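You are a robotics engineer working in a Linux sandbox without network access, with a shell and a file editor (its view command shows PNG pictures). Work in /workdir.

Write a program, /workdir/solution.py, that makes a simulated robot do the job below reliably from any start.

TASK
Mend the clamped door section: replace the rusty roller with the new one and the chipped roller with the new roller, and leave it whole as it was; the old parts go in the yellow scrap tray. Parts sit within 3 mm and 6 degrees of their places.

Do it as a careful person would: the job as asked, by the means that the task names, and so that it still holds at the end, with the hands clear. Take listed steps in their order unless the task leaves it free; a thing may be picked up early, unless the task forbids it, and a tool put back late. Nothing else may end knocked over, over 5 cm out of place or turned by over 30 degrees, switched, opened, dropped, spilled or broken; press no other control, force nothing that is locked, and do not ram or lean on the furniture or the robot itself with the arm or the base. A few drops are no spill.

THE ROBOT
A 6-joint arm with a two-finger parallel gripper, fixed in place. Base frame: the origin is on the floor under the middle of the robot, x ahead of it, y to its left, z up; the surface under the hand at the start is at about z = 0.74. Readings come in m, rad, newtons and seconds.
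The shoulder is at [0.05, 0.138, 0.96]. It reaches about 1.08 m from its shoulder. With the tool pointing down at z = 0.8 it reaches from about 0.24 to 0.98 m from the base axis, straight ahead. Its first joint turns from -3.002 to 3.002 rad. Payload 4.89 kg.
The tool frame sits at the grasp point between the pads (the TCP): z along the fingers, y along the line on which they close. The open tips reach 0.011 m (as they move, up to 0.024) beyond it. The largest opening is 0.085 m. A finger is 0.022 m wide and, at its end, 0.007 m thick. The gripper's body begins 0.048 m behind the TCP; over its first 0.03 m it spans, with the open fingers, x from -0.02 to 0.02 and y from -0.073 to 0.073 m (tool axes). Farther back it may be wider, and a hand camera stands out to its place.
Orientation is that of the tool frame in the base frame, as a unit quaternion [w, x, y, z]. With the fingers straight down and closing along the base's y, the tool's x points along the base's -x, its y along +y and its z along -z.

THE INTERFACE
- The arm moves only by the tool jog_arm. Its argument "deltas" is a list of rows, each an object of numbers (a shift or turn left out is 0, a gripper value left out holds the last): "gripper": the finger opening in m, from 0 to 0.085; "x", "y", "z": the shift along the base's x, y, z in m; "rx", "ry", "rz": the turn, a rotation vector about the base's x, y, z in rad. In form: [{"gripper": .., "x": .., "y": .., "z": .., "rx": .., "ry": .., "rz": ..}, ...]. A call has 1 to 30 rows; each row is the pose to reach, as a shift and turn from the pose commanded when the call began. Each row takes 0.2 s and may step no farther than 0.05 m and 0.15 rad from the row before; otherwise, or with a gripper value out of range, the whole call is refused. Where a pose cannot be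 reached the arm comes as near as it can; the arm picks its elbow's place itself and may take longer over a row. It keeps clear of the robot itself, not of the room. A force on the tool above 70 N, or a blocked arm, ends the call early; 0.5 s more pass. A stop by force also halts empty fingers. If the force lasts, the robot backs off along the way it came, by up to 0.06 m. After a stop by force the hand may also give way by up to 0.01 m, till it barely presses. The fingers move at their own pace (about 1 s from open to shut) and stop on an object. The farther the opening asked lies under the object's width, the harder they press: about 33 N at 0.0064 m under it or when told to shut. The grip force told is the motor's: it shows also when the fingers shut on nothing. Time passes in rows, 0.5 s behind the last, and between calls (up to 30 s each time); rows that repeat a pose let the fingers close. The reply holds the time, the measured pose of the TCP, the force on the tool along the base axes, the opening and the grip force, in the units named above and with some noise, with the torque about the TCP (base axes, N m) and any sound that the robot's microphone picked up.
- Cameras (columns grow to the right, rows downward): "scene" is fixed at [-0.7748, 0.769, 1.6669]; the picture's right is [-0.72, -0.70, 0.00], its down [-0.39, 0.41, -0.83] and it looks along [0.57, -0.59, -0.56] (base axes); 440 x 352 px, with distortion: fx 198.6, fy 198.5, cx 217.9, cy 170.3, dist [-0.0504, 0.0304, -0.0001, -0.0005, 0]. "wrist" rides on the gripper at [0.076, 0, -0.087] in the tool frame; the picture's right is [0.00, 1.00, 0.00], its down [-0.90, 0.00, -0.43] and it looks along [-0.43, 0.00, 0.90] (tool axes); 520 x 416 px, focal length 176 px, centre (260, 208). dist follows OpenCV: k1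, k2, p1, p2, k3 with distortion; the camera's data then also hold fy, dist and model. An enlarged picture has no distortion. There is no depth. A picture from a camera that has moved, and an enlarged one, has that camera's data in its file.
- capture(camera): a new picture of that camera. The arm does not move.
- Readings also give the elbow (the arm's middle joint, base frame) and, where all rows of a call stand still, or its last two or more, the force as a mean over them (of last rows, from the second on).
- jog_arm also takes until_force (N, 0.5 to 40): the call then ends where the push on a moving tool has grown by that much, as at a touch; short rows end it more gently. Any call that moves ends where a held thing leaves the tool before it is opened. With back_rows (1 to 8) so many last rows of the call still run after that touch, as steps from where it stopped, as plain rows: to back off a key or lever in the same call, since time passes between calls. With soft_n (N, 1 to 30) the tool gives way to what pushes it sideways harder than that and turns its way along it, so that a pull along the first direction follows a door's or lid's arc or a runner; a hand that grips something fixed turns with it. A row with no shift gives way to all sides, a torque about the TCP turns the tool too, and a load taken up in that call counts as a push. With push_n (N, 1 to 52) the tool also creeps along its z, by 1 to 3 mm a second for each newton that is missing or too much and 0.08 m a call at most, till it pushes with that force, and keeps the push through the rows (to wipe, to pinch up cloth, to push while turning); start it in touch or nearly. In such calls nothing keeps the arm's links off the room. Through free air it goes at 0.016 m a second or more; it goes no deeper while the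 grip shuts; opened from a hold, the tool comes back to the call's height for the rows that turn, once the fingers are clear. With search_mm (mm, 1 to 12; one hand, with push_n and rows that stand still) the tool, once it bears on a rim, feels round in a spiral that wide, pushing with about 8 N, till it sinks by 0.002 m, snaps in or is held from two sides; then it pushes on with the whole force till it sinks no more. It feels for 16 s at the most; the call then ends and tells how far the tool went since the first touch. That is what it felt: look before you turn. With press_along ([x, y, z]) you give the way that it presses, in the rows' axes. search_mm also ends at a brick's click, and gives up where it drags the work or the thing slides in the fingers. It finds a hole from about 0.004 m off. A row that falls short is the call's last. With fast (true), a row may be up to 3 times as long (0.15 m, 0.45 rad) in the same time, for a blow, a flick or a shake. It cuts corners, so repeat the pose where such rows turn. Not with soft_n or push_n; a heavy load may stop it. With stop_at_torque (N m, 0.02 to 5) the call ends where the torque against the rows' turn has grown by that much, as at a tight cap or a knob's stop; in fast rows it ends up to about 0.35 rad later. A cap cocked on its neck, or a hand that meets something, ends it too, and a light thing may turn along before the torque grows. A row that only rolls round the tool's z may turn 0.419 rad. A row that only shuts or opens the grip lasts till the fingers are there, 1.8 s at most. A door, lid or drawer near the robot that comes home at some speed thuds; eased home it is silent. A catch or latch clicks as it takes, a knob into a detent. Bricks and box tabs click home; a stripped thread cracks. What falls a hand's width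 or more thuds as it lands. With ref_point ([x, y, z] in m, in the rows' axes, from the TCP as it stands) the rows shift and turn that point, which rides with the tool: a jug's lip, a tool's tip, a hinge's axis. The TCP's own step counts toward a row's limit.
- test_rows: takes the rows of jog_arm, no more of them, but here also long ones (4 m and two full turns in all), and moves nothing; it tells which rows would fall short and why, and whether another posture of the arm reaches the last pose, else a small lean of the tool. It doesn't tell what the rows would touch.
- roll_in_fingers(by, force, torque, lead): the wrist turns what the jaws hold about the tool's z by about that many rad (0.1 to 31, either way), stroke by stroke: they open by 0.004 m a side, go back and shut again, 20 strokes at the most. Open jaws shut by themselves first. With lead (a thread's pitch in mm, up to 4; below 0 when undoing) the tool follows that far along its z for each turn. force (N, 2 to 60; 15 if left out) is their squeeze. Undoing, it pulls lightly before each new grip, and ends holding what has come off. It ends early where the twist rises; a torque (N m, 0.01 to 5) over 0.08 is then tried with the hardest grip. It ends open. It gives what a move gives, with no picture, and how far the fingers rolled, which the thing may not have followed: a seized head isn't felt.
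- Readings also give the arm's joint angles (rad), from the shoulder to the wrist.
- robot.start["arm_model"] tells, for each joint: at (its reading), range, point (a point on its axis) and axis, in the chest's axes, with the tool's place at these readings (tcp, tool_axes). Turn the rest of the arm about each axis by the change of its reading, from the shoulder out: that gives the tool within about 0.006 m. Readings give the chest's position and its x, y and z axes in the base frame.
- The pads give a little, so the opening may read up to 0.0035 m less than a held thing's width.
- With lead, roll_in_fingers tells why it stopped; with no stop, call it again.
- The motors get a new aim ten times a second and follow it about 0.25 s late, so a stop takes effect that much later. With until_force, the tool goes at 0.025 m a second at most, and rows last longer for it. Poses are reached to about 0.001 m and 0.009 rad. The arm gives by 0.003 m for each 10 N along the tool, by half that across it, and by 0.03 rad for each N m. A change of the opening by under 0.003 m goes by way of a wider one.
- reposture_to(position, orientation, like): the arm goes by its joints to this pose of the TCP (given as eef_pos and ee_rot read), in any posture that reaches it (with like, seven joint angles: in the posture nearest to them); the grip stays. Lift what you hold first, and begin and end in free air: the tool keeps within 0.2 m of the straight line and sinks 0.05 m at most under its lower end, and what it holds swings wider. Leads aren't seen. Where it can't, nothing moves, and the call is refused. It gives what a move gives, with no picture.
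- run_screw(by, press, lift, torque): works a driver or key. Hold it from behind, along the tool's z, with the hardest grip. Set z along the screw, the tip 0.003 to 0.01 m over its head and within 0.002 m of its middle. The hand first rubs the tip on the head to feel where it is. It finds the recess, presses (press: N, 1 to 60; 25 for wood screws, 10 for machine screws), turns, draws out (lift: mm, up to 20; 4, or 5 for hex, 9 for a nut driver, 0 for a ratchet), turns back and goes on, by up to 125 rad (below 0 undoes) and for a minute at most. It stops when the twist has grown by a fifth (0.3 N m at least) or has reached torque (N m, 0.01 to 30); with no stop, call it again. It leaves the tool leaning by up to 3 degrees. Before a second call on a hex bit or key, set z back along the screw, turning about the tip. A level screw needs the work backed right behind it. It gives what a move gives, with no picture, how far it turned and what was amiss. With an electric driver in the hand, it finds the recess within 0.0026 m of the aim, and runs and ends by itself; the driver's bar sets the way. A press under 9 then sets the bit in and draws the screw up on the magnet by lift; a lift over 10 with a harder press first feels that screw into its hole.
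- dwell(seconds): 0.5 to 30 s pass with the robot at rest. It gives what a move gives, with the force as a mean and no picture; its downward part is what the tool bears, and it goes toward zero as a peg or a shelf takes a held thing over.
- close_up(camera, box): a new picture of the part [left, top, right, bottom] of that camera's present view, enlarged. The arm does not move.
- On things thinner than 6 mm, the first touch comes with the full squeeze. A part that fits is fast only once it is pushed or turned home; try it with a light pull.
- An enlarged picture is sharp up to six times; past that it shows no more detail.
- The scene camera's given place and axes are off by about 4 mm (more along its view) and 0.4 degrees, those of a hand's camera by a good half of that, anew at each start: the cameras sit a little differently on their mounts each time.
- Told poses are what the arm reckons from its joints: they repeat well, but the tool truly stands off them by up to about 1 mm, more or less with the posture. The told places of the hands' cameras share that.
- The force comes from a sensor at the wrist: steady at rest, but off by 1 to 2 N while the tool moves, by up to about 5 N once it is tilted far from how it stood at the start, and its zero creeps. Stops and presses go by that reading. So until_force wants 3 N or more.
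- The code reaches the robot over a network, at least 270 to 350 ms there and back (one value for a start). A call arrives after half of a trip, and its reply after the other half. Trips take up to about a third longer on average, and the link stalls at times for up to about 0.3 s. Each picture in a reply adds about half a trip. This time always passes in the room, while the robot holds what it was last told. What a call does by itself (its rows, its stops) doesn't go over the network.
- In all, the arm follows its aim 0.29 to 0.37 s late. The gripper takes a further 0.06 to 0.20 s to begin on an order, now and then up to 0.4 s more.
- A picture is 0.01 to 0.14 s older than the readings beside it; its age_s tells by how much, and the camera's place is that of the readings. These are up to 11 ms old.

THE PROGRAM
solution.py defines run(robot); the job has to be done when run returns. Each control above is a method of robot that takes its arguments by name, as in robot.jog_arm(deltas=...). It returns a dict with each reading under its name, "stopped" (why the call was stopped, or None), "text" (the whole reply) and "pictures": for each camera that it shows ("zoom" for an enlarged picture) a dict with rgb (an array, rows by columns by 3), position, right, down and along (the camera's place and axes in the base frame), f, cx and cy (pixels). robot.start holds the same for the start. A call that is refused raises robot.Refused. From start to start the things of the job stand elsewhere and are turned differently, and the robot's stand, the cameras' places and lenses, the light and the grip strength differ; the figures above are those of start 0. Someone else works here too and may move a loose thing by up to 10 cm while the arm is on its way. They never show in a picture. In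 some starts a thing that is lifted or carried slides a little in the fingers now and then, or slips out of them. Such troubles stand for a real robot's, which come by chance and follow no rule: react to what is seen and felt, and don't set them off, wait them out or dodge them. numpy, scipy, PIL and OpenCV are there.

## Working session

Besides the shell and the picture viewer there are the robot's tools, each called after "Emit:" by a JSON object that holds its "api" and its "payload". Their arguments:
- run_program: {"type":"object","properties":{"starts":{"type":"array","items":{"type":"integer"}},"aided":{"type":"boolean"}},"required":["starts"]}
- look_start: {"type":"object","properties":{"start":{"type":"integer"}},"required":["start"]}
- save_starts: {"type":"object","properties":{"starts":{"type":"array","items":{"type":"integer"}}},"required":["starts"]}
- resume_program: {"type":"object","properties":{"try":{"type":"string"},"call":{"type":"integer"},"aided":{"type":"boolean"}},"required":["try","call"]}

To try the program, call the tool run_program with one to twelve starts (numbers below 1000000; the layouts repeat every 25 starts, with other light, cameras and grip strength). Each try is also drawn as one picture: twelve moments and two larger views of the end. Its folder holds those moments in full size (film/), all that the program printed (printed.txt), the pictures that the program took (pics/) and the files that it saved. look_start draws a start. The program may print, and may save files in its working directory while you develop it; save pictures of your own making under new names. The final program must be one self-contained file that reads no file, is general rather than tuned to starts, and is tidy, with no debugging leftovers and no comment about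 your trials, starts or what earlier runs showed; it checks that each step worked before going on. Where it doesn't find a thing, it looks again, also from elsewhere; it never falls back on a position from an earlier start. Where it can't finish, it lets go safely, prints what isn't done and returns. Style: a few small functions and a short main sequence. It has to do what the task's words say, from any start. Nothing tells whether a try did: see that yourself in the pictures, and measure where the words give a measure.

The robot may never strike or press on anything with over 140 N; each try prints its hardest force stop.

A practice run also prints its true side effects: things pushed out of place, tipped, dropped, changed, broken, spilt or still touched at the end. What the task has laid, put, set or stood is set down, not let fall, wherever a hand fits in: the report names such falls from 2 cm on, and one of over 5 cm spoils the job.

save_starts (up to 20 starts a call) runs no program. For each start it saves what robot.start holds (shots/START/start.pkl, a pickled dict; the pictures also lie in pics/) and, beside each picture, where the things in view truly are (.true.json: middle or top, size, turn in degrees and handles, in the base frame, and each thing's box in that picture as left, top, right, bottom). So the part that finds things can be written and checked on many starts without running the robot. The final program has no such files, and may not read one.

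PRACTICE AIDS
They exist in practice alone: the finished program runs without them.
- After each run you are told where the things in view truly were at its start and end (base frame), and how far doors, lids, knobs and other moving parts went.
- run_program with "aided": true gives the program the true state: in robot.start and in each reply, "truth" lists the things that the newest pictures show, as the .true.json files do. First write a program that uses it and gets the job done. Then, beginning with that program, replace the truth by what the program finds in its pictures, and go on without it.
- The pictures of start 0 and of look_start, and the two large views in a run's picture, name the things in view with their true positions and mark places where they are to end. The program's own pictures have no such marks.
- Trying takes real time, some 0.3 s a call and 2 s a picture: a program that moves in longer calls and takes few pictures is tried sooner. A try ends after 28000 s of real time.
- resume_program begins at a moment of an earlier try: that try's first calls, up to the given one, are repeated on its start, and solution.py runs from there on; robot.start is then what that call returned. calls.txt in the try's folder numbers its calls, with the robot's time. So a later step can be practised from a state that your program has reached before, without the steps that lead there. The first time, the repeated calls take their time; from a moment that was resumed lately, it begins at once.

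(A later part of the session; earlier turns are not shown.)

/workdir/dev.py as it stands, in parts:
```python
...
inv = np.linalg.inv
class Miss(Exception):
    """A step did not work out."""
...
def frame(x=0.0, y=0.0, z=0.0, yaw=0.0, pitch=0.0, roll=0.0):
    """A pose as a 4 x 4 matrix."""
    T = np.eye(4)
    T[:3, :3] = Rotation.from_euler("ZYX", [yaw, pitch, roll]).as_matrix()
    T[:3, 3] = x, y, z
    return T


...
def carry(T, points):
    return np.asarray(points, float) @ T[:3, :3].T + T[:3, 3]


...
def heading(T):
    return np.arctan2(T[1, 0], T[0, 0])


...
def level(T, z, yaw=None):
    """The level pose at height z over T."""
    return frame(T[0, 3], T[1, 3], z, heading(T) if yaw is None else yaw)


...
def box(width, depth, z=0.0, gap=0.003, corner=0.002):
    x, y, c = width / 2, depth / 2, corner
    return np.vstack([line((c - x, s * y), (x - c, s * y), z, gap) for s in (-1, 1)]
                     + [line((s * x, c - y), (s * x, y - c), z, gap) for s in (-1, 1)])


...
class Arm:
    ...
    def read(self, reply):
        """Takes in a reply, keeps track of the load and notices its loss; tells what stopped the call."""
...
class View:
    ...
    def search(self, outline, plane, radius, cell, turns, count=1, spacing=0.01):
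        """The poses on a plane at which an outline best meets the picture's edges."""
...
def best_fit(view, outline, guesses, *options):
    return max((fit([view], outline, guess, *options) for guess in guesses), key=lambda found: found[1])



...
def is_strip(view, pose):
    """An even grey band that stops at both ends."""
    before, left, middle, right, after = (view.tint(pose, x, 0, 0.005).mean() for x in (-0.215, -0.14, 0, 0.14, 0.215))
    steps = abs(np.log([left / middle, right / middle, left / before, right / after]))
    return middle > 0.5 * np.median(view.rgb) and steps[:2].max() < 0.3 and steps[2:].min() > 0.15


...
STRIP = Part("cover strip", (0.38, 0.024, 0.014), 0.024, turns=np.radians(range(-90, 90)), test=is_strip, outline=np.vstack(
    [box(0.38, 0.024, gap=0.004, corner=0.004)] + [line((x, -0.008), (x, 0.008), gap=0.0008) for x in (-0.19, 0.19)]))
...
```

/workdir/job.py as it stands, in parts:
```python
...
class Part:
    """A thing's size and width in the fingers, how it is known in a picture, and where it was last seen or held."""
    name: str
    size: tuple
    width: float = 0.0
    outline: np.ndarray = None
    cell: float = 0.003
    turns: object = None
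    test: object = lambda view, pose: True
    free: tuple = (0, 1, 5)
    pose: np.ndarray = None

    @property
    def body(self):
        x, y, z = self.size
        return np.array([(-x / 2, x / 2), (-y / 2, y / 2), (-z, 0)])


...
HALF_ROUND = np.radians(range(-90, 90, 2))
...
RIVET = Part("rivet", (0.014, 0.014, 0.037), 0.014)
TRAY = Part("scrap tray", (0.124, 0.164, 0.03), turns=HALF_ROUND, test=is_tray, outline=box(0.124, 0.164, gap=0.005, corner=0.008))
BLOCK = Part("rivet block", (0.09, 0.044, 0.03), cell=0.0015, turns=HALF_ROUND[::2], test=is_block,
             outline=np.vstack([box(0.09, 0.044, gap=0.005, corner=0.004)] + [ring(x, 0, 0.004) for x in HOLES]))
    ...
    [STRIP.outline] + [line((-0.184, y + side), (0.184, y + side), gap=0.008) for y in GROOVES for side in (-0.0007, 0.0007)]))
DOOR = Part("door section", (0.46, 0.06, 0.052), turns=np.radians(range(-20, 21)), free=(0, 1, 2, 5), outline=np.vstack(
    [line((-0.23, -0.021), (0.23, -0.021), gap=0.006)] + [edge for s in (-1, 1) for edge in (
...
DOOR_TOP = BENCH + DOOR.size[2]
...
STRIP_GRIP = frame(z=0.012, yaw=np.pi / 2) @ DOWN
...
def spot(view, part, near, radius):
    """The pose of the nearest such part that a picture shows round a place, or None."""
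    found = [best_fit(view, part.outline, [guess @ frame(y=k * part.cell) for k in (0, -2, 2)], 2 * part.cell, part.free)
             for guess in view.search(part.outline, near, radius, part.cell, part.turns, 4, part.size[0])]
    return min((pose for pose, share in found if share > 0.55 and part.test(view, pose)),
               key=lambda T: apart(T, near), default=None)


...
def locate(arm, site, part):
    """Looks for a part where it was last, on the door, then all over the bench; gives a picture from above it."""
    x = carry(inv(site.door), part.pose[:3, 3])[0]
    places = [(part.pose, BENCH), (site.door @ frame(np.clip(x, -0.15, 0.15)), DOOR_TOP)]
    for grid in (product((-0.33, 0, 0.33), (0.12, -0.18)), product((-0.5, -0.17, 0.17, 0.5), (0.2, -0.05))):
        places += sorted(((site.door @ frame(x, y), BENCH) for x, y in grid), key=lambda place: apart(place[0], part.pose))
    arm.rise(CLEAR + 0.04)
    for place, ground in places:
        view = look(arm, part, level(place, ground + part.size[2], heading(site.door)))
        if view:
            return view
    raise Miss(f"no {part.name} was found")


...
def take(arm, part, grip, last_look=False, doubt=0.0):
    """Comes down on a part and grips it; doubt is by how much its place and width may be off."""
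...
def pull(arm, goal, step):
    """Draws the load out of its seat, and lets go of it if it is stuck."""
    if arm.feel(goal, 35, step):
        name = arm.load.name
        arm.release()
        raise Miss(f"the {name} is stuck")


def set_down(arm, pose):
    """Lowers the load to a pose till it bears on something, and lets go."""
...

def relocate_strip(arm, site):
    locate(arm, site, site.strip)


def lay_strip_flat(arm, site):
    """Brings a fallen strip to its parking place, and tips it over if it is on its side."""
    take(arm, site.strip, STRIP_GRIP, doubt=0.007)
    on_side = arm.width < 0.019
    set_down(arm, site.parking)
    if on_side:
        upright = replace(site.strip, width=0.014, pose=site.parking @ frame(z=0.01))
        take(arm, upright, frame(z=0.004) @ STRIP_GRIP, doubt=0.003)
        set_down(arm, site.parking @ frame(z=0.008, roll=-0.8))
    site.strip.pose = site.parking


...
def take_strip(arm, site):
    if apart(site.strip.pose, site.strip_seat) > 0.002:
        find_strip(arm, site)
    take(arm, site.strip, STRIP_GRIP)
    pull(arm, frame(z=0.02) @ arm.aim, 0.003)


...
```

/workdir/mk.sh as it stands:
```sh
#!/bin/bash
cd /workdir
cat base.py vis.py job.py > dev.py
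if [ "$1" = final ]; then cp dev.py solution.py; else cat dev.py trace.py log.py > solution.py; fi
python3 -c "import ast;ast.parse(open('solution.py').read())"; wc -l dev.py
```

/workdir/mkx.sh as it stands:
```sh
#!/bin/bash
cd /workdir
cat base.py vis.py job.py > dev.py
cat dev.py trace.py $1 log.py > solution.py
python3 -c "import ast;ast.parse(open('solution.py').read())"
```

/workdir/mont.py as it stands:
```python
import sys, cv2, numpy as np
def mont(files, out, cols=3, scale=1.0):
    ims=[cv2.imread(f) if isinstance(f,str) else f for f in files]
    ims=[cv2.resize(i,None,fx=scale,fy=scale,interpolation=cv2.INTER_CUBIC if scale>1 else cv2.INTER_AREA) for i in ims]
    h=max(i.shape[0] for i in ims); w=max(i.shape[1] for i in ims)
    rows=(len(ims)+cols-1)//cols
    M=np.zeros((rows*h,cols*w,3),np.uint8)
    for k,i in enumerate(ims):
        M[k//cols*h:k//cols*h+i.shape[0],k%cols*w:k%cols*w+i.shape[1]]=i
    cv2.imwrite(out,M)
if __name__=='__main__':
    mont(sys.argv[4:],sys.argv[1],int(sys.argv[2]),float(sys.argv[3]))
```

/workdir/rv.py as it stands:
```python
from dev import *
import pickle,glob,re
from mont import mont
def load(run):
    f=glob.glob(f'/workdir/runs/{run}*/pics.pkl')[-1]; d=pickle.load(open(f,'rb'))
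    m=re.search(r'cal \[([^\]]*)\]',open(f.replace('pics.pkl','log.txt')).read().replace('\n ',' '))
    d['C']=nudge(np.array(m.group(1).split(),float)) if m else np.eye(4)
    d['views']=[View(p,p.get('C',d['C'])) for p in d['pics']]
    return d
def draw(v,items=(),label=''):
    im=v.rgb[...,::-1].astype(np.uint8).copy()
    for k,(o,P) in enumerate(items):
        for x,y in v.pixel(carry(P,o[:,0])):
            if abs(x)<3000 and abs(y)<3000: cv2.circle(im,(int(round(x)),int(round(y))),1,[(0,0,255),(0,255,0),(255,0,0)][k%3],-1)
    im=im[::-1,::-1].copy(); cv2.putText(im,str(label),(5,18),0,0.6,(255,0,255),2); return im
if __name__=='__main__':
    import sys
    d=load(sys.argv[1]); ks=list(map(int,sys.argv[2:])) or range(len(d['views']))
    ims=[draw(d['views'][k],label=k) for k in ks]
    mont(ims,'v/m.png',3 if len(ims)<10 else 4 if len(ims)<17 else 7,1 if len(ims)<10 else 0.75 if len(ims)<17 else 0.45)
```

Emit:
{"api": "run_program", "payload": {"starts": [142,138], "aided": true}}

```text
start 142: the program ran to its end; ended at 515 s after 241 calls; force stops 0; side effects: none; picture: runs/024_start142/film.png
truly, at the start (base frame, m): new roller middle [0.425, 0.759, 0.749], turned 87.0 degrees; new roller middle [0.306, 0.842, 0.749], turned 162.0 degrees; cover strip middle [0.534, 0.506, 0.799], turned -45.0 degrees; rusty roller middle [0.41, 0.615, 0.777], turned -45.0 degrees; chipped roller middle [0.643, 0.381, 0.777], turned -45.0 degrees; yellow scrap tray top [0.804, 0.285, 0.744], turned -45.0 degrees; side plate middle [0.086, 0.87, 0.751], turned -45.0 degrees; plate rest middle [0.086, 0.87, 0.745], turned -45.0 degrees; end block middle [0.22, 0.849, 0.752], turned -42.0 degrees; rusty roller wheel middle [0.4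, 0.605, 0.777], turned to 0.0 degrees (shut 0.0, open 360.0)
truly, at the end (base frame, m): new roller middle [0.425, 0.759, 0.749], turned 87.0 degrees; new roller middle [0.306, 0.842, 0.749], turned 162.0 degrees; cover strip middle [0.493, 0.463, 0.747], turned -45.0 degrees; rusty roller middle [0.41, 0.615, 0.777], turned -45.0 degrees; chipped roller middle [0.643, 0.382, 0.777], turned -45.0 degrees; yellow scrap tray top [0.804, 0.285, 0.744], turned -45.0 degrees; rusty roller wheel middle [0.401, 0.606, 0.777], turned to -0.0 degrees (shut 0.0, open 360.0); leaflet middle [0.729, 0.651, 0.875], turned -38.0 degrees; new roller wheel middle [0.438, 0.758, 0.749], turned to 0.0 degrees (shut 0.0, open 360.0); yellow scrap tray middle [0.804, 0.285, 0.755], turned -45.0 degrees
truly, parts that move: rusty roller wheel turns from 0 (shut) to 360 (open) degrees: 0 at the start, 0 to 0 on the way, -0 at the end; chipped roller wheel turns from 0 (shut) to 360 (open) degrees: 0 at the start, 0 to 0 on the way, 0 at the end; new roller wheel turns from 0 (shut) to 360 (open) degrees: 0 at the start, 0 to 0 on the way, 0 at the end; new roller wheel turns from 0 (shut) to 360 (open) degrees: 0 at the start, 0 to 0 on the way, 0 at the end; new roller wheel turns from 0 (shut) to 360 (open) degrees: 0 at the start, 0 to 0 on the way, 0 at the end
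-0.013 0.02 [(90, (0.001, -0.06, -0.04), 0)]
-0.025 -0.02 [(90, (0.0, -0.065, -0.04), -2)]
-0.041 0.02 [(0, (0.002, -0.058, -0.045), 0)]
Miss the fingers met something on their way to the cover strip

start 138: the program ran to its end; ended at 92 s after 47 calls; force stops 0; side effects: none; picture: runs/024_start138/film.png
truly, at the start (base frame, m): new roller middle [0.438, 0.792, 0.749], turned -75.0 degrees; new roller middle [0.379, 0.466, 0.749], turned -32.0 degrees; cover strip middle [0.604, 0.435, 0.799], turned -45.0 degrees; chipped roller middle [0.714, 0.311, 0.777], turned -45.0 degrees; yellow scrap tray top [0.881, 0.251, 0.744], turned -43.0 degrees
truly, at the end (base frame, m): new roller middle [0.438, 0.792, 0.749], turned -75.0 degrees; new roller middle [0.379, 0.466, 0.749], turned -32.0 degrees; cover strip middle [0.563, 0.395, 0.752], turned -46.0 degrees; chipped roller middle [0.714, 0.311, 0.777], turned -45.0 degrees; yellow scrap tray top [0.881, 0.251, 0.744], turned -43.0 degrees; chipped roller wheel middle [0.704, 0.302, 0.777], turned to 0.0 degrees (shut 0.0, open 360.0); new roller wheel middle [0.371, 0.455, 0.749], turned to 0.0 degrees (shut 0.0, open 360.0); leaflet middle [0.795, 0.593, 0.875], turned -39.0 degrees; yellow scrap tray middle [0.881, 0.251, 0.755], turned -43.0 degrees
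truly, parts that move: chipped roller wheel turns from 0 (shut) to 360 (open) degrees: 0 at the start, 0 to 0 on the way, 0 at the end; new roller wheel turns from 0 (shut) to 360 (open) degrees: 0 at the start, 0 to 0 on the way, 0 at the end; rusty roller wheel turns from 0 (shut) to 360 (open) degrees: 0 at the start, -0.8 to 0 on the way, -0.8 at the end; new roller wheel turns from 0 (shut) to 360 (open) degrees: 0 at the start, 0 to 0 on the way, 0 at the end; new roller wheel turns from 0 (shut) to 360 (open) degrees: 0 at the start, 0 to 0 on the way, 0 at the end
-0.013 0.02 [(90, (-0.0, -0.057, -0.04), -1)]
Miss the fingers met something on their way to the cover strip
```

```bash
cd /workdir && tail -14 runs/024_start142/log.txt | cut -c1-170; echo; tail -22 runs/024_start138/log.txt | cut -c1-170
```

```text
      #236 pic52 chipped(0.1650 -0.0095 0.7770 y0.0)t0
      #237 t504 jog 11 (-0.1795 -0.0594 0.8539 y0.2) lean0 F(0.3 0.0 -0.1) w0.0541  
      #238 pic53 push ri(-0.1645 0.0004 0.7840 y0.0)t0 rusty r(-0.1645 -0.0095 0.7770 y0.0)t0
      < best_fit [(-0.1793 -0.0591 0.7540 y0.3) 0.9859]
      < best_fit [(0.1800 -0.0585 0.7540 y0.3) 0.9169]
      < fit [(0.0007 -0.0588 0.7540 y0.1) 0.9219]
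    < measure [(0.0007 -0.0588 0.7540 y0.1) [. .]]
    > take cover strip(0.0007 -0.0588 0.7540 y0.1) rel[0.    0.    0.012]lean0
      #239 t510 jog 18 (0.0009 -0.0591 0.8524 y89.8) lean0 F(-0.3 -0.3 0.0) w0.0380  
      #240 t511 jog 3 (0.0007 -0.0590 0.8010 y90.3) lean0 F(-0.0 0.1 -0.3) w0.0380  
      #241 t514 jog 13 until_force=6 (0.0005 -0.0589 0.7727 y90.3) lean0 F(-0.1 -1.0 0.6) w0.0380 stopped in row 12: the force on the tool changed 
    ! take Miss('the fingers met something on their way to the cover strip')
  ! take_strip Miss('the fingers met something on their way to the cover strip')
! park_strip Miss('the fingers met something on their way to the cover strip')

      #39 t75 jog 4 (-0.0048 -0.0543 1.0394 y-0.0) lean0 F(-0.2 0.1 0.5) w0.0539  
      #40 pic14
      < best_fit [(0.0025 -0.0590 0.7540 y-0.9) 0.7563]
    < locate cover strip(0.0025 -0.0590 0.7540 y-0.9)
    > measure cover strip (0.0025 -0.0590 0.7540 y-0.9)
      #41 t79 jog 8 (-0.1779 -0.0564 0.8540 y-1.0) lean0 F(0.4 -0.1 0.5) w0.0539  
      #42 pic15 push ri(-0.1641 0.0015 0.7840 y-0.0)t0 rusty r(-0.1642 -0.0098 0.7770 y-0.0)t0
      #43 t82 jog 11 (0.1825 -0.0618 0.8540 y-1.0) lean0 F(-0.3 0.6 0.9) w0.0539  
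      #44 pic16 chipped(0.1661 -0.0093 0.7770 y-0.0)t0
      < best_fit [(-0.1813 -0.0483 0.7540 y-1.0) 0.6765]
      < best_fit [(0.1794 -0.0603 0.7540 y-0.9) 0.7155]
      < fit [(-0.0005 -0.0542 0.7540 y-2.0) 0.5815]
    ! measure Miss('the cover strip does not lie as it should')
    > lay_strip_flat
      > take cover strip(0.0025 -0.0590 0.7540 y-0.9) rel[0.    0.    0.012]lean0
        #45 t87 jog 14 (0.0024 -0.0592 0.8521 y89.2) lean0 F(0.9 0.6 0.7) w0.0521  
        #46 t89 jog 3 (0.0025 -0.0590 0.8011 y89.1) lean0 F(-0.1 -0.4 0.3) w0.0521  
        #47 t92 jog 13 until_force=6 (0.0021 -0.0592 0.7800 y89.1) lean0 F(0.1 -0.1 0.3) w0.0521 stopped in row 9: the force on the tool changed  
      ! take Miss('the fingers met something on their way to the cover strip')
    ! lay_strip_flat Miss('the fingers met something on their way to the cover strip')
  ! take_strip Miss('the fingers met something on their way to the cover strip')
! park_strip Miss('the fingers met something on their way to the cover strip')
```

```bash
cd /workdir && python3 - <<'E'
s=open('job.py').read()
s=s.replace('''def relocate_strip(arm, site):''','''def grip_strip(arm, site, doubt=0.0):
    """Grips the strip's middle; close before the door, the hand keeps as far off it as the open fingers need."""
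    y = (inv(site.door) @ site.strip.pose)[1, 3]
    if -0.061 - doubt < y < -0.04:
        site.strip.pose = frame(*(-0.061 - doubt - y) * site.door[:3, 1]) @ site.strip.pose
    take(arm, site.strip, STRIP_GRIP, doubt=doubt)


def relocate_strip(arm, site):''')
s=s.replace('''    take(arm, site.strip, STRIP_GRIP, doubt=0.007)
    on_side''','''    grip_strip(arm, site, 0.007)
    on_side''')
s=s.replace('''    take(arm, site.strip, STRIP_GRIP, doubt=0.007)
    set_down(arm, site.parking @ frame(yaw=np.pi))''','''    grip_strip(arm, site, 0.007)
    set_down(arm, site.parking @ frame(yaw=np.pi))''')
s=s.replace('''    take(arm, site.strip, STRIP_GRIP)
    pull(''','''    grip_strip(arm, site)
    pull(''')
open('job.py','w').write(s)
E
./mkx.sh x2.py
```

```text
(no output)
```

Emit:
{"api": "run_program", "payload": {"starts": [142,138], "aided": true}}

```text
start 142: the program ran to its end; ended at 701 s after 323 calls; force stops 0; side effects: none; picture: runs/025_start142/film.png
truly, at the start (base frame, m): new roller middle [0.425, 0.759, 0.749], turned 87.0 degrees; new roller middle [0.306, 0.842, 0.749], turned 162.0 degrees; cover strip middle [0.534, 0.506, 0.799], turned -45.0 degrees; rusty roller middle [0.41, 0.615, 0.777], turned -45.0 degrees; chipped roller middle [0.643, 0.381, 0.777], turned -45.0 degrees; yellow scrap tray top [0.804, 0.285, 0.744], turned -45.0 degrees; side plate middle [0.086, 0.87, 0.751], turned -45.0 degrees; plate rest middle [0.086, 0.87, 0.745], turned -45.0 degrees; end block middle [0.22, 0.849, 0.752], turned -42.0 degrees; rusty roller wheel middle [0.4, 0.605, 0.777], turned to 0.0 degrees (shut 0.0, open 360.0)
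truly, at the end (base frame, m): new roller middle [0.425, 0.759, 0.749], turned 87.0 degrees; new roller middle [0.306, 0.842, 0.749], turned 162.0 degrees; cover strip middle [0.534, 0.506, 0.799], turned -45.0 degrees; rusty roller middle [0.41, 0.615, 0.777], turned -45.0 degrees; chipped roller middle [0.643, 0.382, 0.777], turned -45.0 degrees; yellow scrap tray top [0.804, 0.285, 0.744], turned -45.0 degrees; chipped roller wheel middle [0.634, 0.372, 0.777], turned to -0.1 degrees (shut 0.0, open 360.0); yellow scrap tray middle [0.804, 0.285, 0.755], turned -45.0 degrees; leaflet middle [0.729, 0.651, 0.875], turned -38.0 degrees; seal box middle [1.075, 0.467, 0.782], turned -49.0 degrees
truly, parts that move: rusty roller wheel turns from 0 (shut) to 360 (open) degrees: 0 at the start, -0.1 to 0 on the way, -0.1 at the end; chipped roller wheel turns from 0 (shut) to 360 (open) degrees: 0 at the start, -0.1 to 0 on the way, -0.1 at the end; new roller wheel turns from 0 (shut) to 360 (open) degrees: 0 at the start, 0 to 0 on the way, 0 at the end; new roller wheel turns from 0 (shut) to 360 (open) degrees: 0 at the start, 0 to 0 on the way, 0 at the end; new roller wheel turns from 0 (shut) to 360 (open) degrees: 0 at the start, 0 to 0 on the way, 0 at the end
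-0.013 0.02 [(90, (0.001, -0.059, -0.04), 1)]
-0.025 0.02 [(90, (-0.001, -0.063, -0.04), -1)]
-0.041 -0.02 [(180, (0.004, -0.065, -0.045), 2)]
-0.101 -0.02 [(0, (0.001, -0.077, -0.045), 0)]

start 138: the program ran to its end; ended at 253 s after 121 calls; force stops 0; side effects: none; picture: runs/025_start138/film.png
truly, at the start (base frame, m): new roller middle [0.438, 0.792, 0.749], turned -75.0 degrees; new roller middle [0.379, 0.466, 0.749], turned -32.0 degrees; cover strip middle [0.604, 0.435, 0.799], turned -45.0 degrees; chipped roller middle [0.714, 0.311, 0.777], turned -45.0 degrees; yellow scrap tray top [0.881, 0.251, 0.744], turned -43.0 degrees
truly, at the end (base frame, m): new roller middle [0.438, 0.792, 0.749], turned -75.0 degrees; new roller middle [0.379, 0.466, 0.749], turned -32.0 degrees; push rivet middle [0.488, 0.552, 0.784], turned -45.0 degrees; cover strip middle [0.536, 0.383, 0.747], turned -54.0 degrees; rusty roller middle [0.481, 0.545, 0.777], turned -45.0 degrees; yellow scrap tray top [0.881, 0.251, 0.744], turned -43.0 degrees; rusty roller wheel middle [0.471, 0.535, 0.777], turned to -0.1 degrees (shut 0.0, open 360.0); leaflet middle [0.795, 0.593, 0.875], turned -39.0 degrees; yellow scrap tray middle [0.881, 0.251, 0.755], turned -43.0 degrees; end block middle [0.29, 0.779, 0.752], turned -42.0 degrees
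truly, parts that move: chipped roller wheel turns from 0 (shut) to 360 (open) degrees: 0 at the start, -3.5 to 0 on the way, -3.5 at the end; new roller wheel turns from 0 (shut) to 360 (open) degrees: 0 at the start, 0 to 0 on the way, 0 at the end; rusty roller wheel turns from 0 (shut) to 360 (open) degrees: 0 at the start, -0.1 to 0 on the way, -0.1 at the end; new roller wheel turns from 0 (shut) to 360 (open) degrees: 0 at the start, 0 to 0 on the way, 0 at the end; new roller wheel turns from 0 (shut) to 360 (open) degrees: 0 at the start, 0 to 0 on the way, 0 at the end
-0.02 0.02 [(90, (-0.002, -0.072, -0.04), -2)]
-0.032 -0.02 [(180, (-0.011, -0.084, -0.045), -9)]
Miss the cover strip is not in the fingers
```

```bash
cd /workdir && tail -28 runs/025_start138/log.txt | cut -c1-170; python3 rv.py 025_start138 $(grep -o 'pic[0-9]*' runs/025_start138/log.txt | tail -4 | sed 's/pic//')
```

```text
      #109 pic28
      < best_fit [(-0.0576 -0.0174 0.7540 y0.1) 0.6752]
      #110 t229 jog 4 (0.0007 0.0003 1.0404 y-0.1) lean0 F(-0.0 -0.1 0.2) w0.0539  
      #111 pic29
      < best_fit [(-0.0362 -0.0817 0.8060 y-8.4) 0.6566]
      #112 t232 jog 4 (-0.0366 -0.0818 1.0398 y-0.1) lean0 F(0.3 0.8 0.7) w0.0539  
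      #113 pic30
      < best_fit [(-0.0420 -0.0923 0.8060 y-8.4) 0.8166]
    < locate cover strip(-0.0420 -0.0923 0.8060 y-8.4)
    > measure cover strip (-0.0420 -0.0923 0.8060 y-8.4)
      #114 t237 jog 7 (0.1363 -0.1188 0.9060 y-8.2) lean0 F(-0.1 0.4 1.0) w0.0539  
      #115 pic31
      #116 t240 jog 11 (-0.2205 -0.0657 0.9055 y-8.2) lean0 F(-0.1 0.1 1.1) w0.0539  
      #117 pic32
      < best_fit [(-0.2073 -0.0776 0.8060 y-8.4) 0.5246]
      < best_fit [(0.1377 -0.1293 0.8060 y-8.5) 0.5021]
      < fit [(-0.0348 -0.1034 0.8060 y-8.5) 0.4575]
    ! measure Miss('the cover strip does not lie as it should')
    > lay_strip_flat
      > take cover strip(-0.0420 -0.0923 0.8060 y-8.4) rel[0.    0.    0.012]lean0
        #118 t246 jog 18 (-0.0419 -0.0920 0.8530 y81.4) lean0 F(-1.0 0.7 0.5) w0.0521  
        #119 t247 jog 2 (-0.0421 -0.0920 0.8531 y81.2) lean0 F(-1.0 0.4 0.2) w0.0521  
        #120 t251 jog 13 until_force=6 (-0.0418 -0.0926 0.8179 y81.7) lean0 F(-0.4 0.1 0.5) w0.0521  
        #121 t253 jog 3 (-0.0420 -0.0927 0.8179 y81.9) lean0 F(-0.0 -0.1 1.3) w0.0000  
      ! take Miss('the cover strip is not in the fingers')
    ! lay_strip_flat Miss('the cover strip is not in the fingers')
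  ! take_strip Miss('the cover strip is not in the fingers')
! park_strip Miss('the cover strip is not in the fingers')
```

View /workdir/v/m.png

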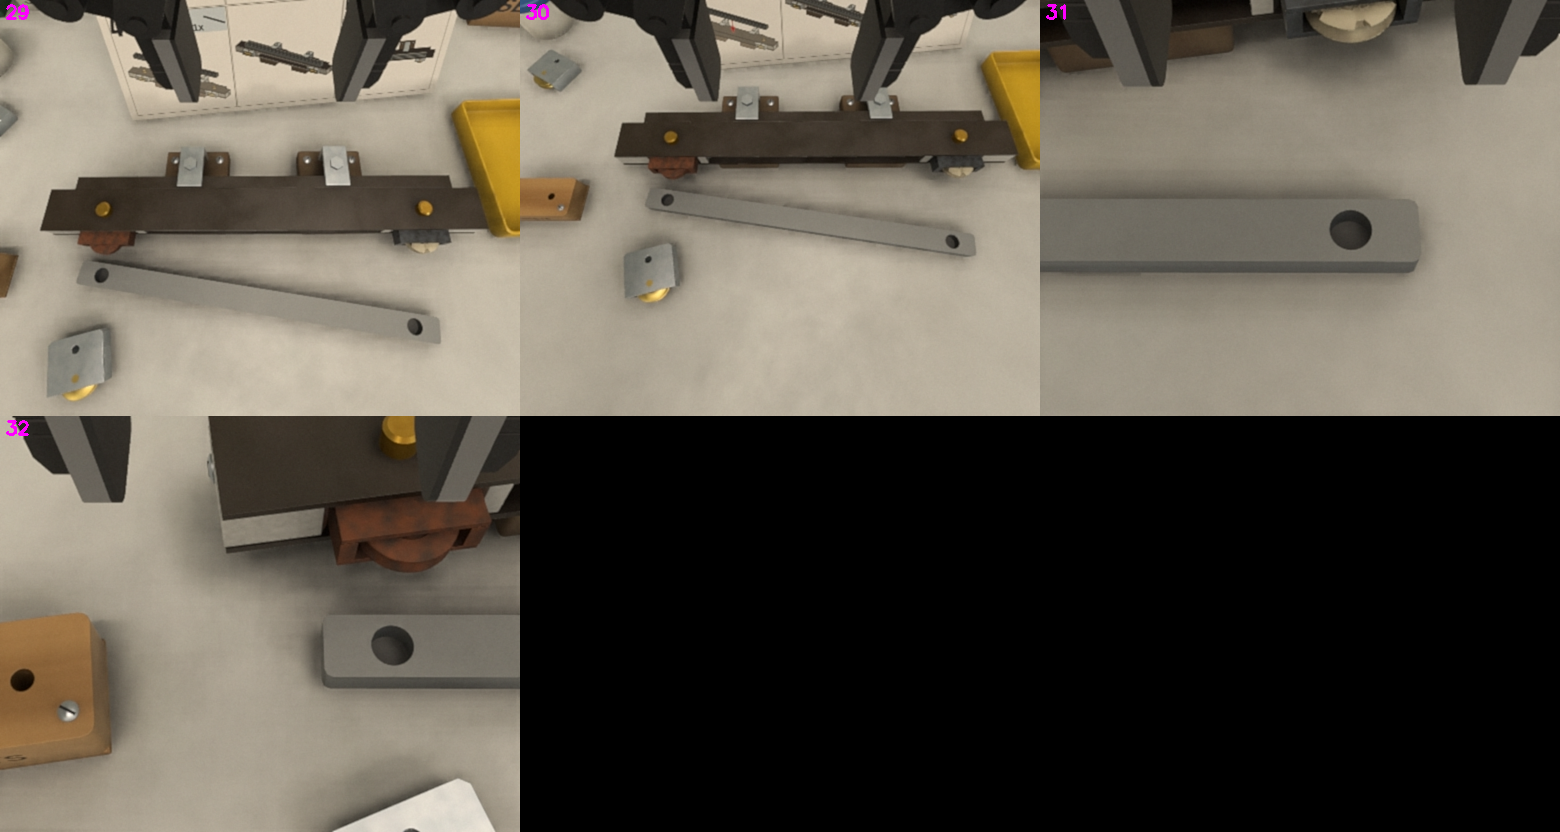

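```bash
cd /workdir && cat t17.py | head -30; python3 - <<'E'
from rv import *
import time
d=load('025_start138'); D=d['D']; v=d['views'][28]
near=level(D@frame(-0.0048,-0.06),0.754)
for sp,c in ((0.38,4),(0.024,4),(0.024,8),(0.048,6)):
    t=time.time()
    for g in v.search(STRIP.outline, near, 0.22, STRIP.cell, STRIP.turns, c, sp):
        p,s=best_fit(v,STRIP.outline,[g@frame(y=k*0.003) for k in (0,-2,2)],0.006)
        E=inv(D)@p; print(sp,np.round(E[:2,3],3),round(np.degrees(heading(E)),1),round(s,2),is_strip(v,p))
    print(time.time()-t)
E
```

```text
from rv import *
import time
cases=[(k,r,[View(*a) for a in vs],P) for k,r,vs,P in pickle.load(open('cases.pkl','rb'))]
rng=np.random.default_rng(0)
def meas(vs,part,guess):
    views={0.18*np.sign(carry(inv(guess),v.camera[:3,3])[0]):v for v in vs}
    left, right = (spot_end(views[x], part, guess, x) for x in sorted(views))
    S=frame(*(left+right)/2,np.arctan2(*(right-left)[1::-1]))
    return fit(vs,part.outline,S,0.0012)+(S,)
for name,kinds,O in (('door',('door',),DOOR),('S3',('strip0','strip1'),GROOVED_STRIP)):
  for kind in kinds:
    out=[]; t=time.time()
    for k,run,vs,P in cases:
        if k!=kind or run=='019_start134': continue
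        if len({np.sign(carry(inv(P),v.camera[:3,3])[0]) for v in vs})<2: continue
        for i in range(5):
            Q,s,S=meas(vs,O,P@frame(*rng.uniform(-0.007,0.007,2),0,rng.uniform(-0.02,0.02)))
            out.append((s,apart(Q,P),abs(heading(inv(Q)@P)),apart(Q,S)))
            if s<0.8 or out[-1][1]>0.002 or out[-1][2]>0.004: print('   odd',run,'%.2f'%s,np.round(carry(inv(P),Q[:3,3]),4),round(heading(inv(Q)@P),4))
    a=np.array(out); print(name,kind,len(a),'share min %.2f p10 %.2f err %.4f yaw %.4f search-fit %.4f'%(a[:,0].min(),np.percentile(a[:,0],10),*a[:,1:].max(0)),'%.0fs'%(time.time()-t))
0.38 [ 0.057 -0.017] 0.3 0.67 False
0.9083952903747559
0.024 [ 0.057 -0.017] 0.3 0.67 False
0.024 [-0.012 -0.085] -8.5 0.97 True
0.024 [-0.057 -0.017] 0.1 0.68 False
0.024 [-0.038 -0.017] 0.1 0.67 False
1.041489601135254
0.024 [ 0.057 -0.017] 0.3 0.67 False
0.024 [-0.012 -0.085] -8.5 0.97 True
0.024 [-0.057 -0.017] 0.1 0.68 False
0.024 [-0.038 -0.017] 0.1 0.67 False
0.024 [-0.02  -0.017] 0.1 0.72 False
0.024 [ 0.037 -0.017] 0.5 0.71 False
0.024 [ 0.019 -0.017] 0.6 0.78 False
0.024 [ 0.008 -0.017] 0.0 0.7 False
1.2491700649261475
0.048 [ 0.057 -0.017] 0.3 0.67 False
0.048 [-0.012 -0.085] -8.5 0.97 True
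0.048 [-0.057 -0.017] 0.1 0.68 False
0.048 [-0.075 -0.075] -8.5 0.74 False
0.048 [-0.079 -0.101] -10.1 0.43 False
0.048 [-0.223 -0.144] -82.8 0.38 False
1.1612622737884521
```

```bash
cd /workdir && python3 - <<'E'
s=open('job.py').read()
s=s.replace("    cell: float = 0.003\n","    cell: float = 0.003\n    spacing: float = 0.05\n")
s=s.replace("part.cell, part.turns, 4, part.size[0])]","part.cell, part.turns, 6, part.spacing)]")
s=s.replace('TRAY = Part("scrap tray", (0.124, 0.164, 0.03), turns=HALF_ROUND, test=is_tray, outline=box(0.124, 0.164, gap=0.005, corner=0.008))',
 'TRAY = Part("scrap tray", (0.124, 0.164, 0.03), spacing=0.12, turns=HALF_ROUND, test=is_tray,\n            outline=box(0.124, 0.164, gap=0.005, corner=0.008))')
s=s.replace('cell=0.0015, turns=HALF_ROUND[::2]','cell=0.0015, spacing=0.09, turns=HALF_ROUND[::2]')
s=s.replace('(0.46, 0.06, 0.052), turns','(0.46, 0.06, 0.052), spacing=0.46, turns')
s=s.replace('''        if view:
            return view
    raise Miss(f"no {part.name} was found")''','''        x, y, _ = carry(inv(site.door), part.pose[:3, 3])
        if view and (abs(x) < 0.23 and -0.025 < y < 0.04) == (ground == DOOR_TOP):
            return view
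    raise Miss(f"no {part.name} was found")''')
open('job.py','w').write(s)
E
./mkx.sh x2.py
```

```text
(no output)
```

Emit:
{"api": "run_program", "payload": {"starts": [138,146], "aided": true}}

```text
start 138: the program ran to its end; ended at 486 s after 231 calls; force stops 0; side effects: none; picture: runs/026_start138/film.png
truly, at the start (base frame, m): new roller middle [0.438, 0.792, 0.749], turned -75.0 degrees; new roller middle [0.379, 0.466, 0.749], turned -32.0 degrees; cover strip middle [0.604, 0.435, 0.799], turned -45.0 degrees; chipped roller middle [0.714, 0.311, 0.777], turned -45.0 degrees; yellow scrap tray top [0.881, 0.251, 0.744], turned -43.0 degrees
truly, at the end (base frame, m): new roller middle [0.438, 0.792, 0.749], turned -75.0 degrees; new roller middle [0.379, 0.466, 0.749], turned -32.0 degrees; cover strip middle [0.604, 0.435, 0.799], turned -45.0 degrees; rusty roller middle [0.48, 0.544, 0.777], turned -45.0 degrees; chipped roller middle [0.714, 0.311, 0.777], turned -45.0 degrees; yellow scrap tray top [0.881, 0.251, 0.744], turned -43.0 degrees; chipped roller wheel middle [0.704, 0.302, 0.777], turned to -0.0 degrees (shut 0.0, open 360.0); yellow scrap tray middle [0.881, 0.251, 0.755], turned -43.0 degrees; leaflet middle [0.795, 0.593, 0.875], turned -39.0 degrees; seal box middle [1.145, 0.396, 0.782], turned -49.0 degrees
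truly, parts that move: chipped roller wheel turns from 0 (shut) to 360 (open) degrees: 0 at the start, 0 to 0 on the way, -0 at the end; new roller wheel turns from 0 (shut) to 360 (open) degrees: 0 at the start, 0 to 0 on the way, 0 at the end; rusty roller wheel turns from 0 (shut) to 360 (open) degrees: 0 at the start, 0 to 0 on the way, 0 at the end; new roller wheel turns from 0 (shut) to 360 (open) degrees: 0 at the start, 0 to 0 on the way, 0 at the end; new roller wheel turns from 0 (shut) to 360 (open) degrees: 0 at the start, 0 to 0 on the way, 0 at the end
-0.019 -0.02 [(0, (0.001, 0.001, 0.008), 0)]
-0.031 0.02 [(0, (-0.001, -0.056, -0.045), 2)]
-0.047 -0.02 [(90, (0.005, -0.088, -0.04), 2)]
-0.107 -0.02 [(0, (0.0, -0.088, -0.045), 0)]

start 146: the program ran to its end; ended at 149 s after 71 calls; force stops 0; side effects: none; picture: runs/026_start146/film.png
truly, at the start (base frame, m): new roller middle [0.473, 0.704, 0.749], turned -123.0 degrees; new roller middle [0.479, 0.275, 0.749], turned 134.0 degrees; cover strip middle [0.64, 0.4, 0.799], turned -45.0 degrees; rusty roller middle [0.516, 0.509, 0.777], turned -45.0 degrees; chipped roller middle [0.749, 0.275, 0.777], turned -45.0 degrees; yellow scrap tray top [0.884, 0.137, 0.744], turned -63.0 degrees; rusty roller wheel middle [0.506, 0.499, 0.777], turned to 0.0 degrees (shut 0.0, open 360.0); chipped roller wheel middle [0.74, 0.266, 0.777], turned to 0.0 degrees (shut 0.0, open 360.0)
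truly, at the end (base frame, m): new roller middle [0.473, 0.704, 0.749], turned -123.0 degrees; new roller middle [0.479, 0.275, 0.749], turned 134.0 degrees; push rivet middle [0.757, 0.283, 0.784], turned -45.0 degrees; cover strip middle [0.652, 0.188, 0.747], turned -46.0 degrees; rusty roller middle [0.516, 0.509, 0.777], turned -45.0 degrees; chipped roller middle [0.749, 0.275, 0.777], turned -45.0 degrees; yellow scrap tray top [0.884, 0.137, 0.744], turned -63.0 degrees; chipped roller wheel middle [0.74, 0.266, 0.777], turned to -0.8 degrees (shut 0.0, open 360.0)
truly, parts that move: rusty roller wheel turns from 0 (shut) to 360 (open) degrees: 0 at the start, 0 to 0.5 on the way, 0.5 at the end; chipped roller wheel turns from 0 (shut) to 360 (open) degrees: 0 at the start, -0.8 to 0 on the way, -0.8 at the end; new roller wheel turns from 0 (shut) to 360 (open) degrees: 0 at the start, -0.1 to 0 on the way, -0.1 at the end; new roller wheel turns from 0 (shut) to 360 (open) degrees: 0 at the start, 0 to 0 on the way, 0 at the end; new roller wheel turns from 0 (shut) to 360 (open) degrees: 0 at the start, 0 to 0 on the way, 0 at the end
-0.015 0.02 [(180, (-0.0, -0.087, -0.045), -1)]
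Miss the cover strip slipped out of the fingers
```

```bash
cd /workdir && tail -22 runs/026_start146/log.txt | cut -c1-170
```

```text
      #59 t121 jog 17 (0.0595 -0.1706 0.8539 y-0.2) lean0 F(-0.1 1.1 0.5) w0.0379  
      #60 pic18
      #61 t125 jog 11 (0.4199 -0.1706 0.8539 y-0.2) lean0 F(-1.3 0.4 -0.5) w0.0379  
      #62 pic19
      < best_fit [(0.0611 -0.1715 0.7540 y0.5) 0.6915]
      < best_fit [(0.4211 -0.1692 0.7540 y0.4) 0.6986]
      < fit [(0.2411 -0.1703 0.7540 y0.4) 0.6669]
    ! measure Miss('the cover strip does not lie as it should')
    > flip_strip
      > take cover strip(0.2400 -0.1700 0.7540 y-0.0) rel[-0.1805  0.      0.0134]lean40
        #63 t130 jog 16 (0.0595 -0.1697 0.8519 y89.9) lean40 F(-0.1 1.1 -0.4) w0.0439  
        #64 t132 jog 3 (0.0594 -0.1706 0.8022 y89.8) lean40 F(-0.1 -0.1 0.5) w0.0439  
        #65 t135 jog 13 until_force=6 (0.0593 -0.1700 0.7677 y89.8) lean40 F(-0.1 0.8 0.2) w0.0439  
        #66 t137 jog 3 (0.0593 -0.1700 0.7676 y90.3) lean40 F(-1.1 1.5 -0.5) w0.0240  
      #67 t142 jog 21 (0.0591 -0.1703 1.1601 y90.3) lean40 F(-0.6 0.4 -0.6) w0.0240  
      #68 t144 jog 2 (0.0398 -0.1697 1.1623 y90.4) lean40 F(-0.1 0.6 -1.6) w0.0240  
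      #69 t145 jog 4 (0.0446 -0.1701 1.1654 y90.1) lean26 F(-0.4 1.0 -1.1) w0.0240  
      #70 t147 jog 4 (0.0504 -0.1698 1.1682 y90.1) lean11 F(-0.8 0.8 -1.5) w0.0240  
      #71 t149 jog 4 (0.0559 -0.1703 1.1681 y90.0) lean3 F(-1.0 0.3 -0.1) w0.0000 stopped in row 4: the held thing left the tool;  heard: thud 
    ! flip_strip Miss('the cover strip slipped out of the fingers')
  ! take_strip Miss('the cover strip slipped out of the fingers')
! park_strip Miss('the cover strip slipped out of the fingers')
```

```bash
cd /workdir && ./mk.sh
```

```text
921 dev.py
```

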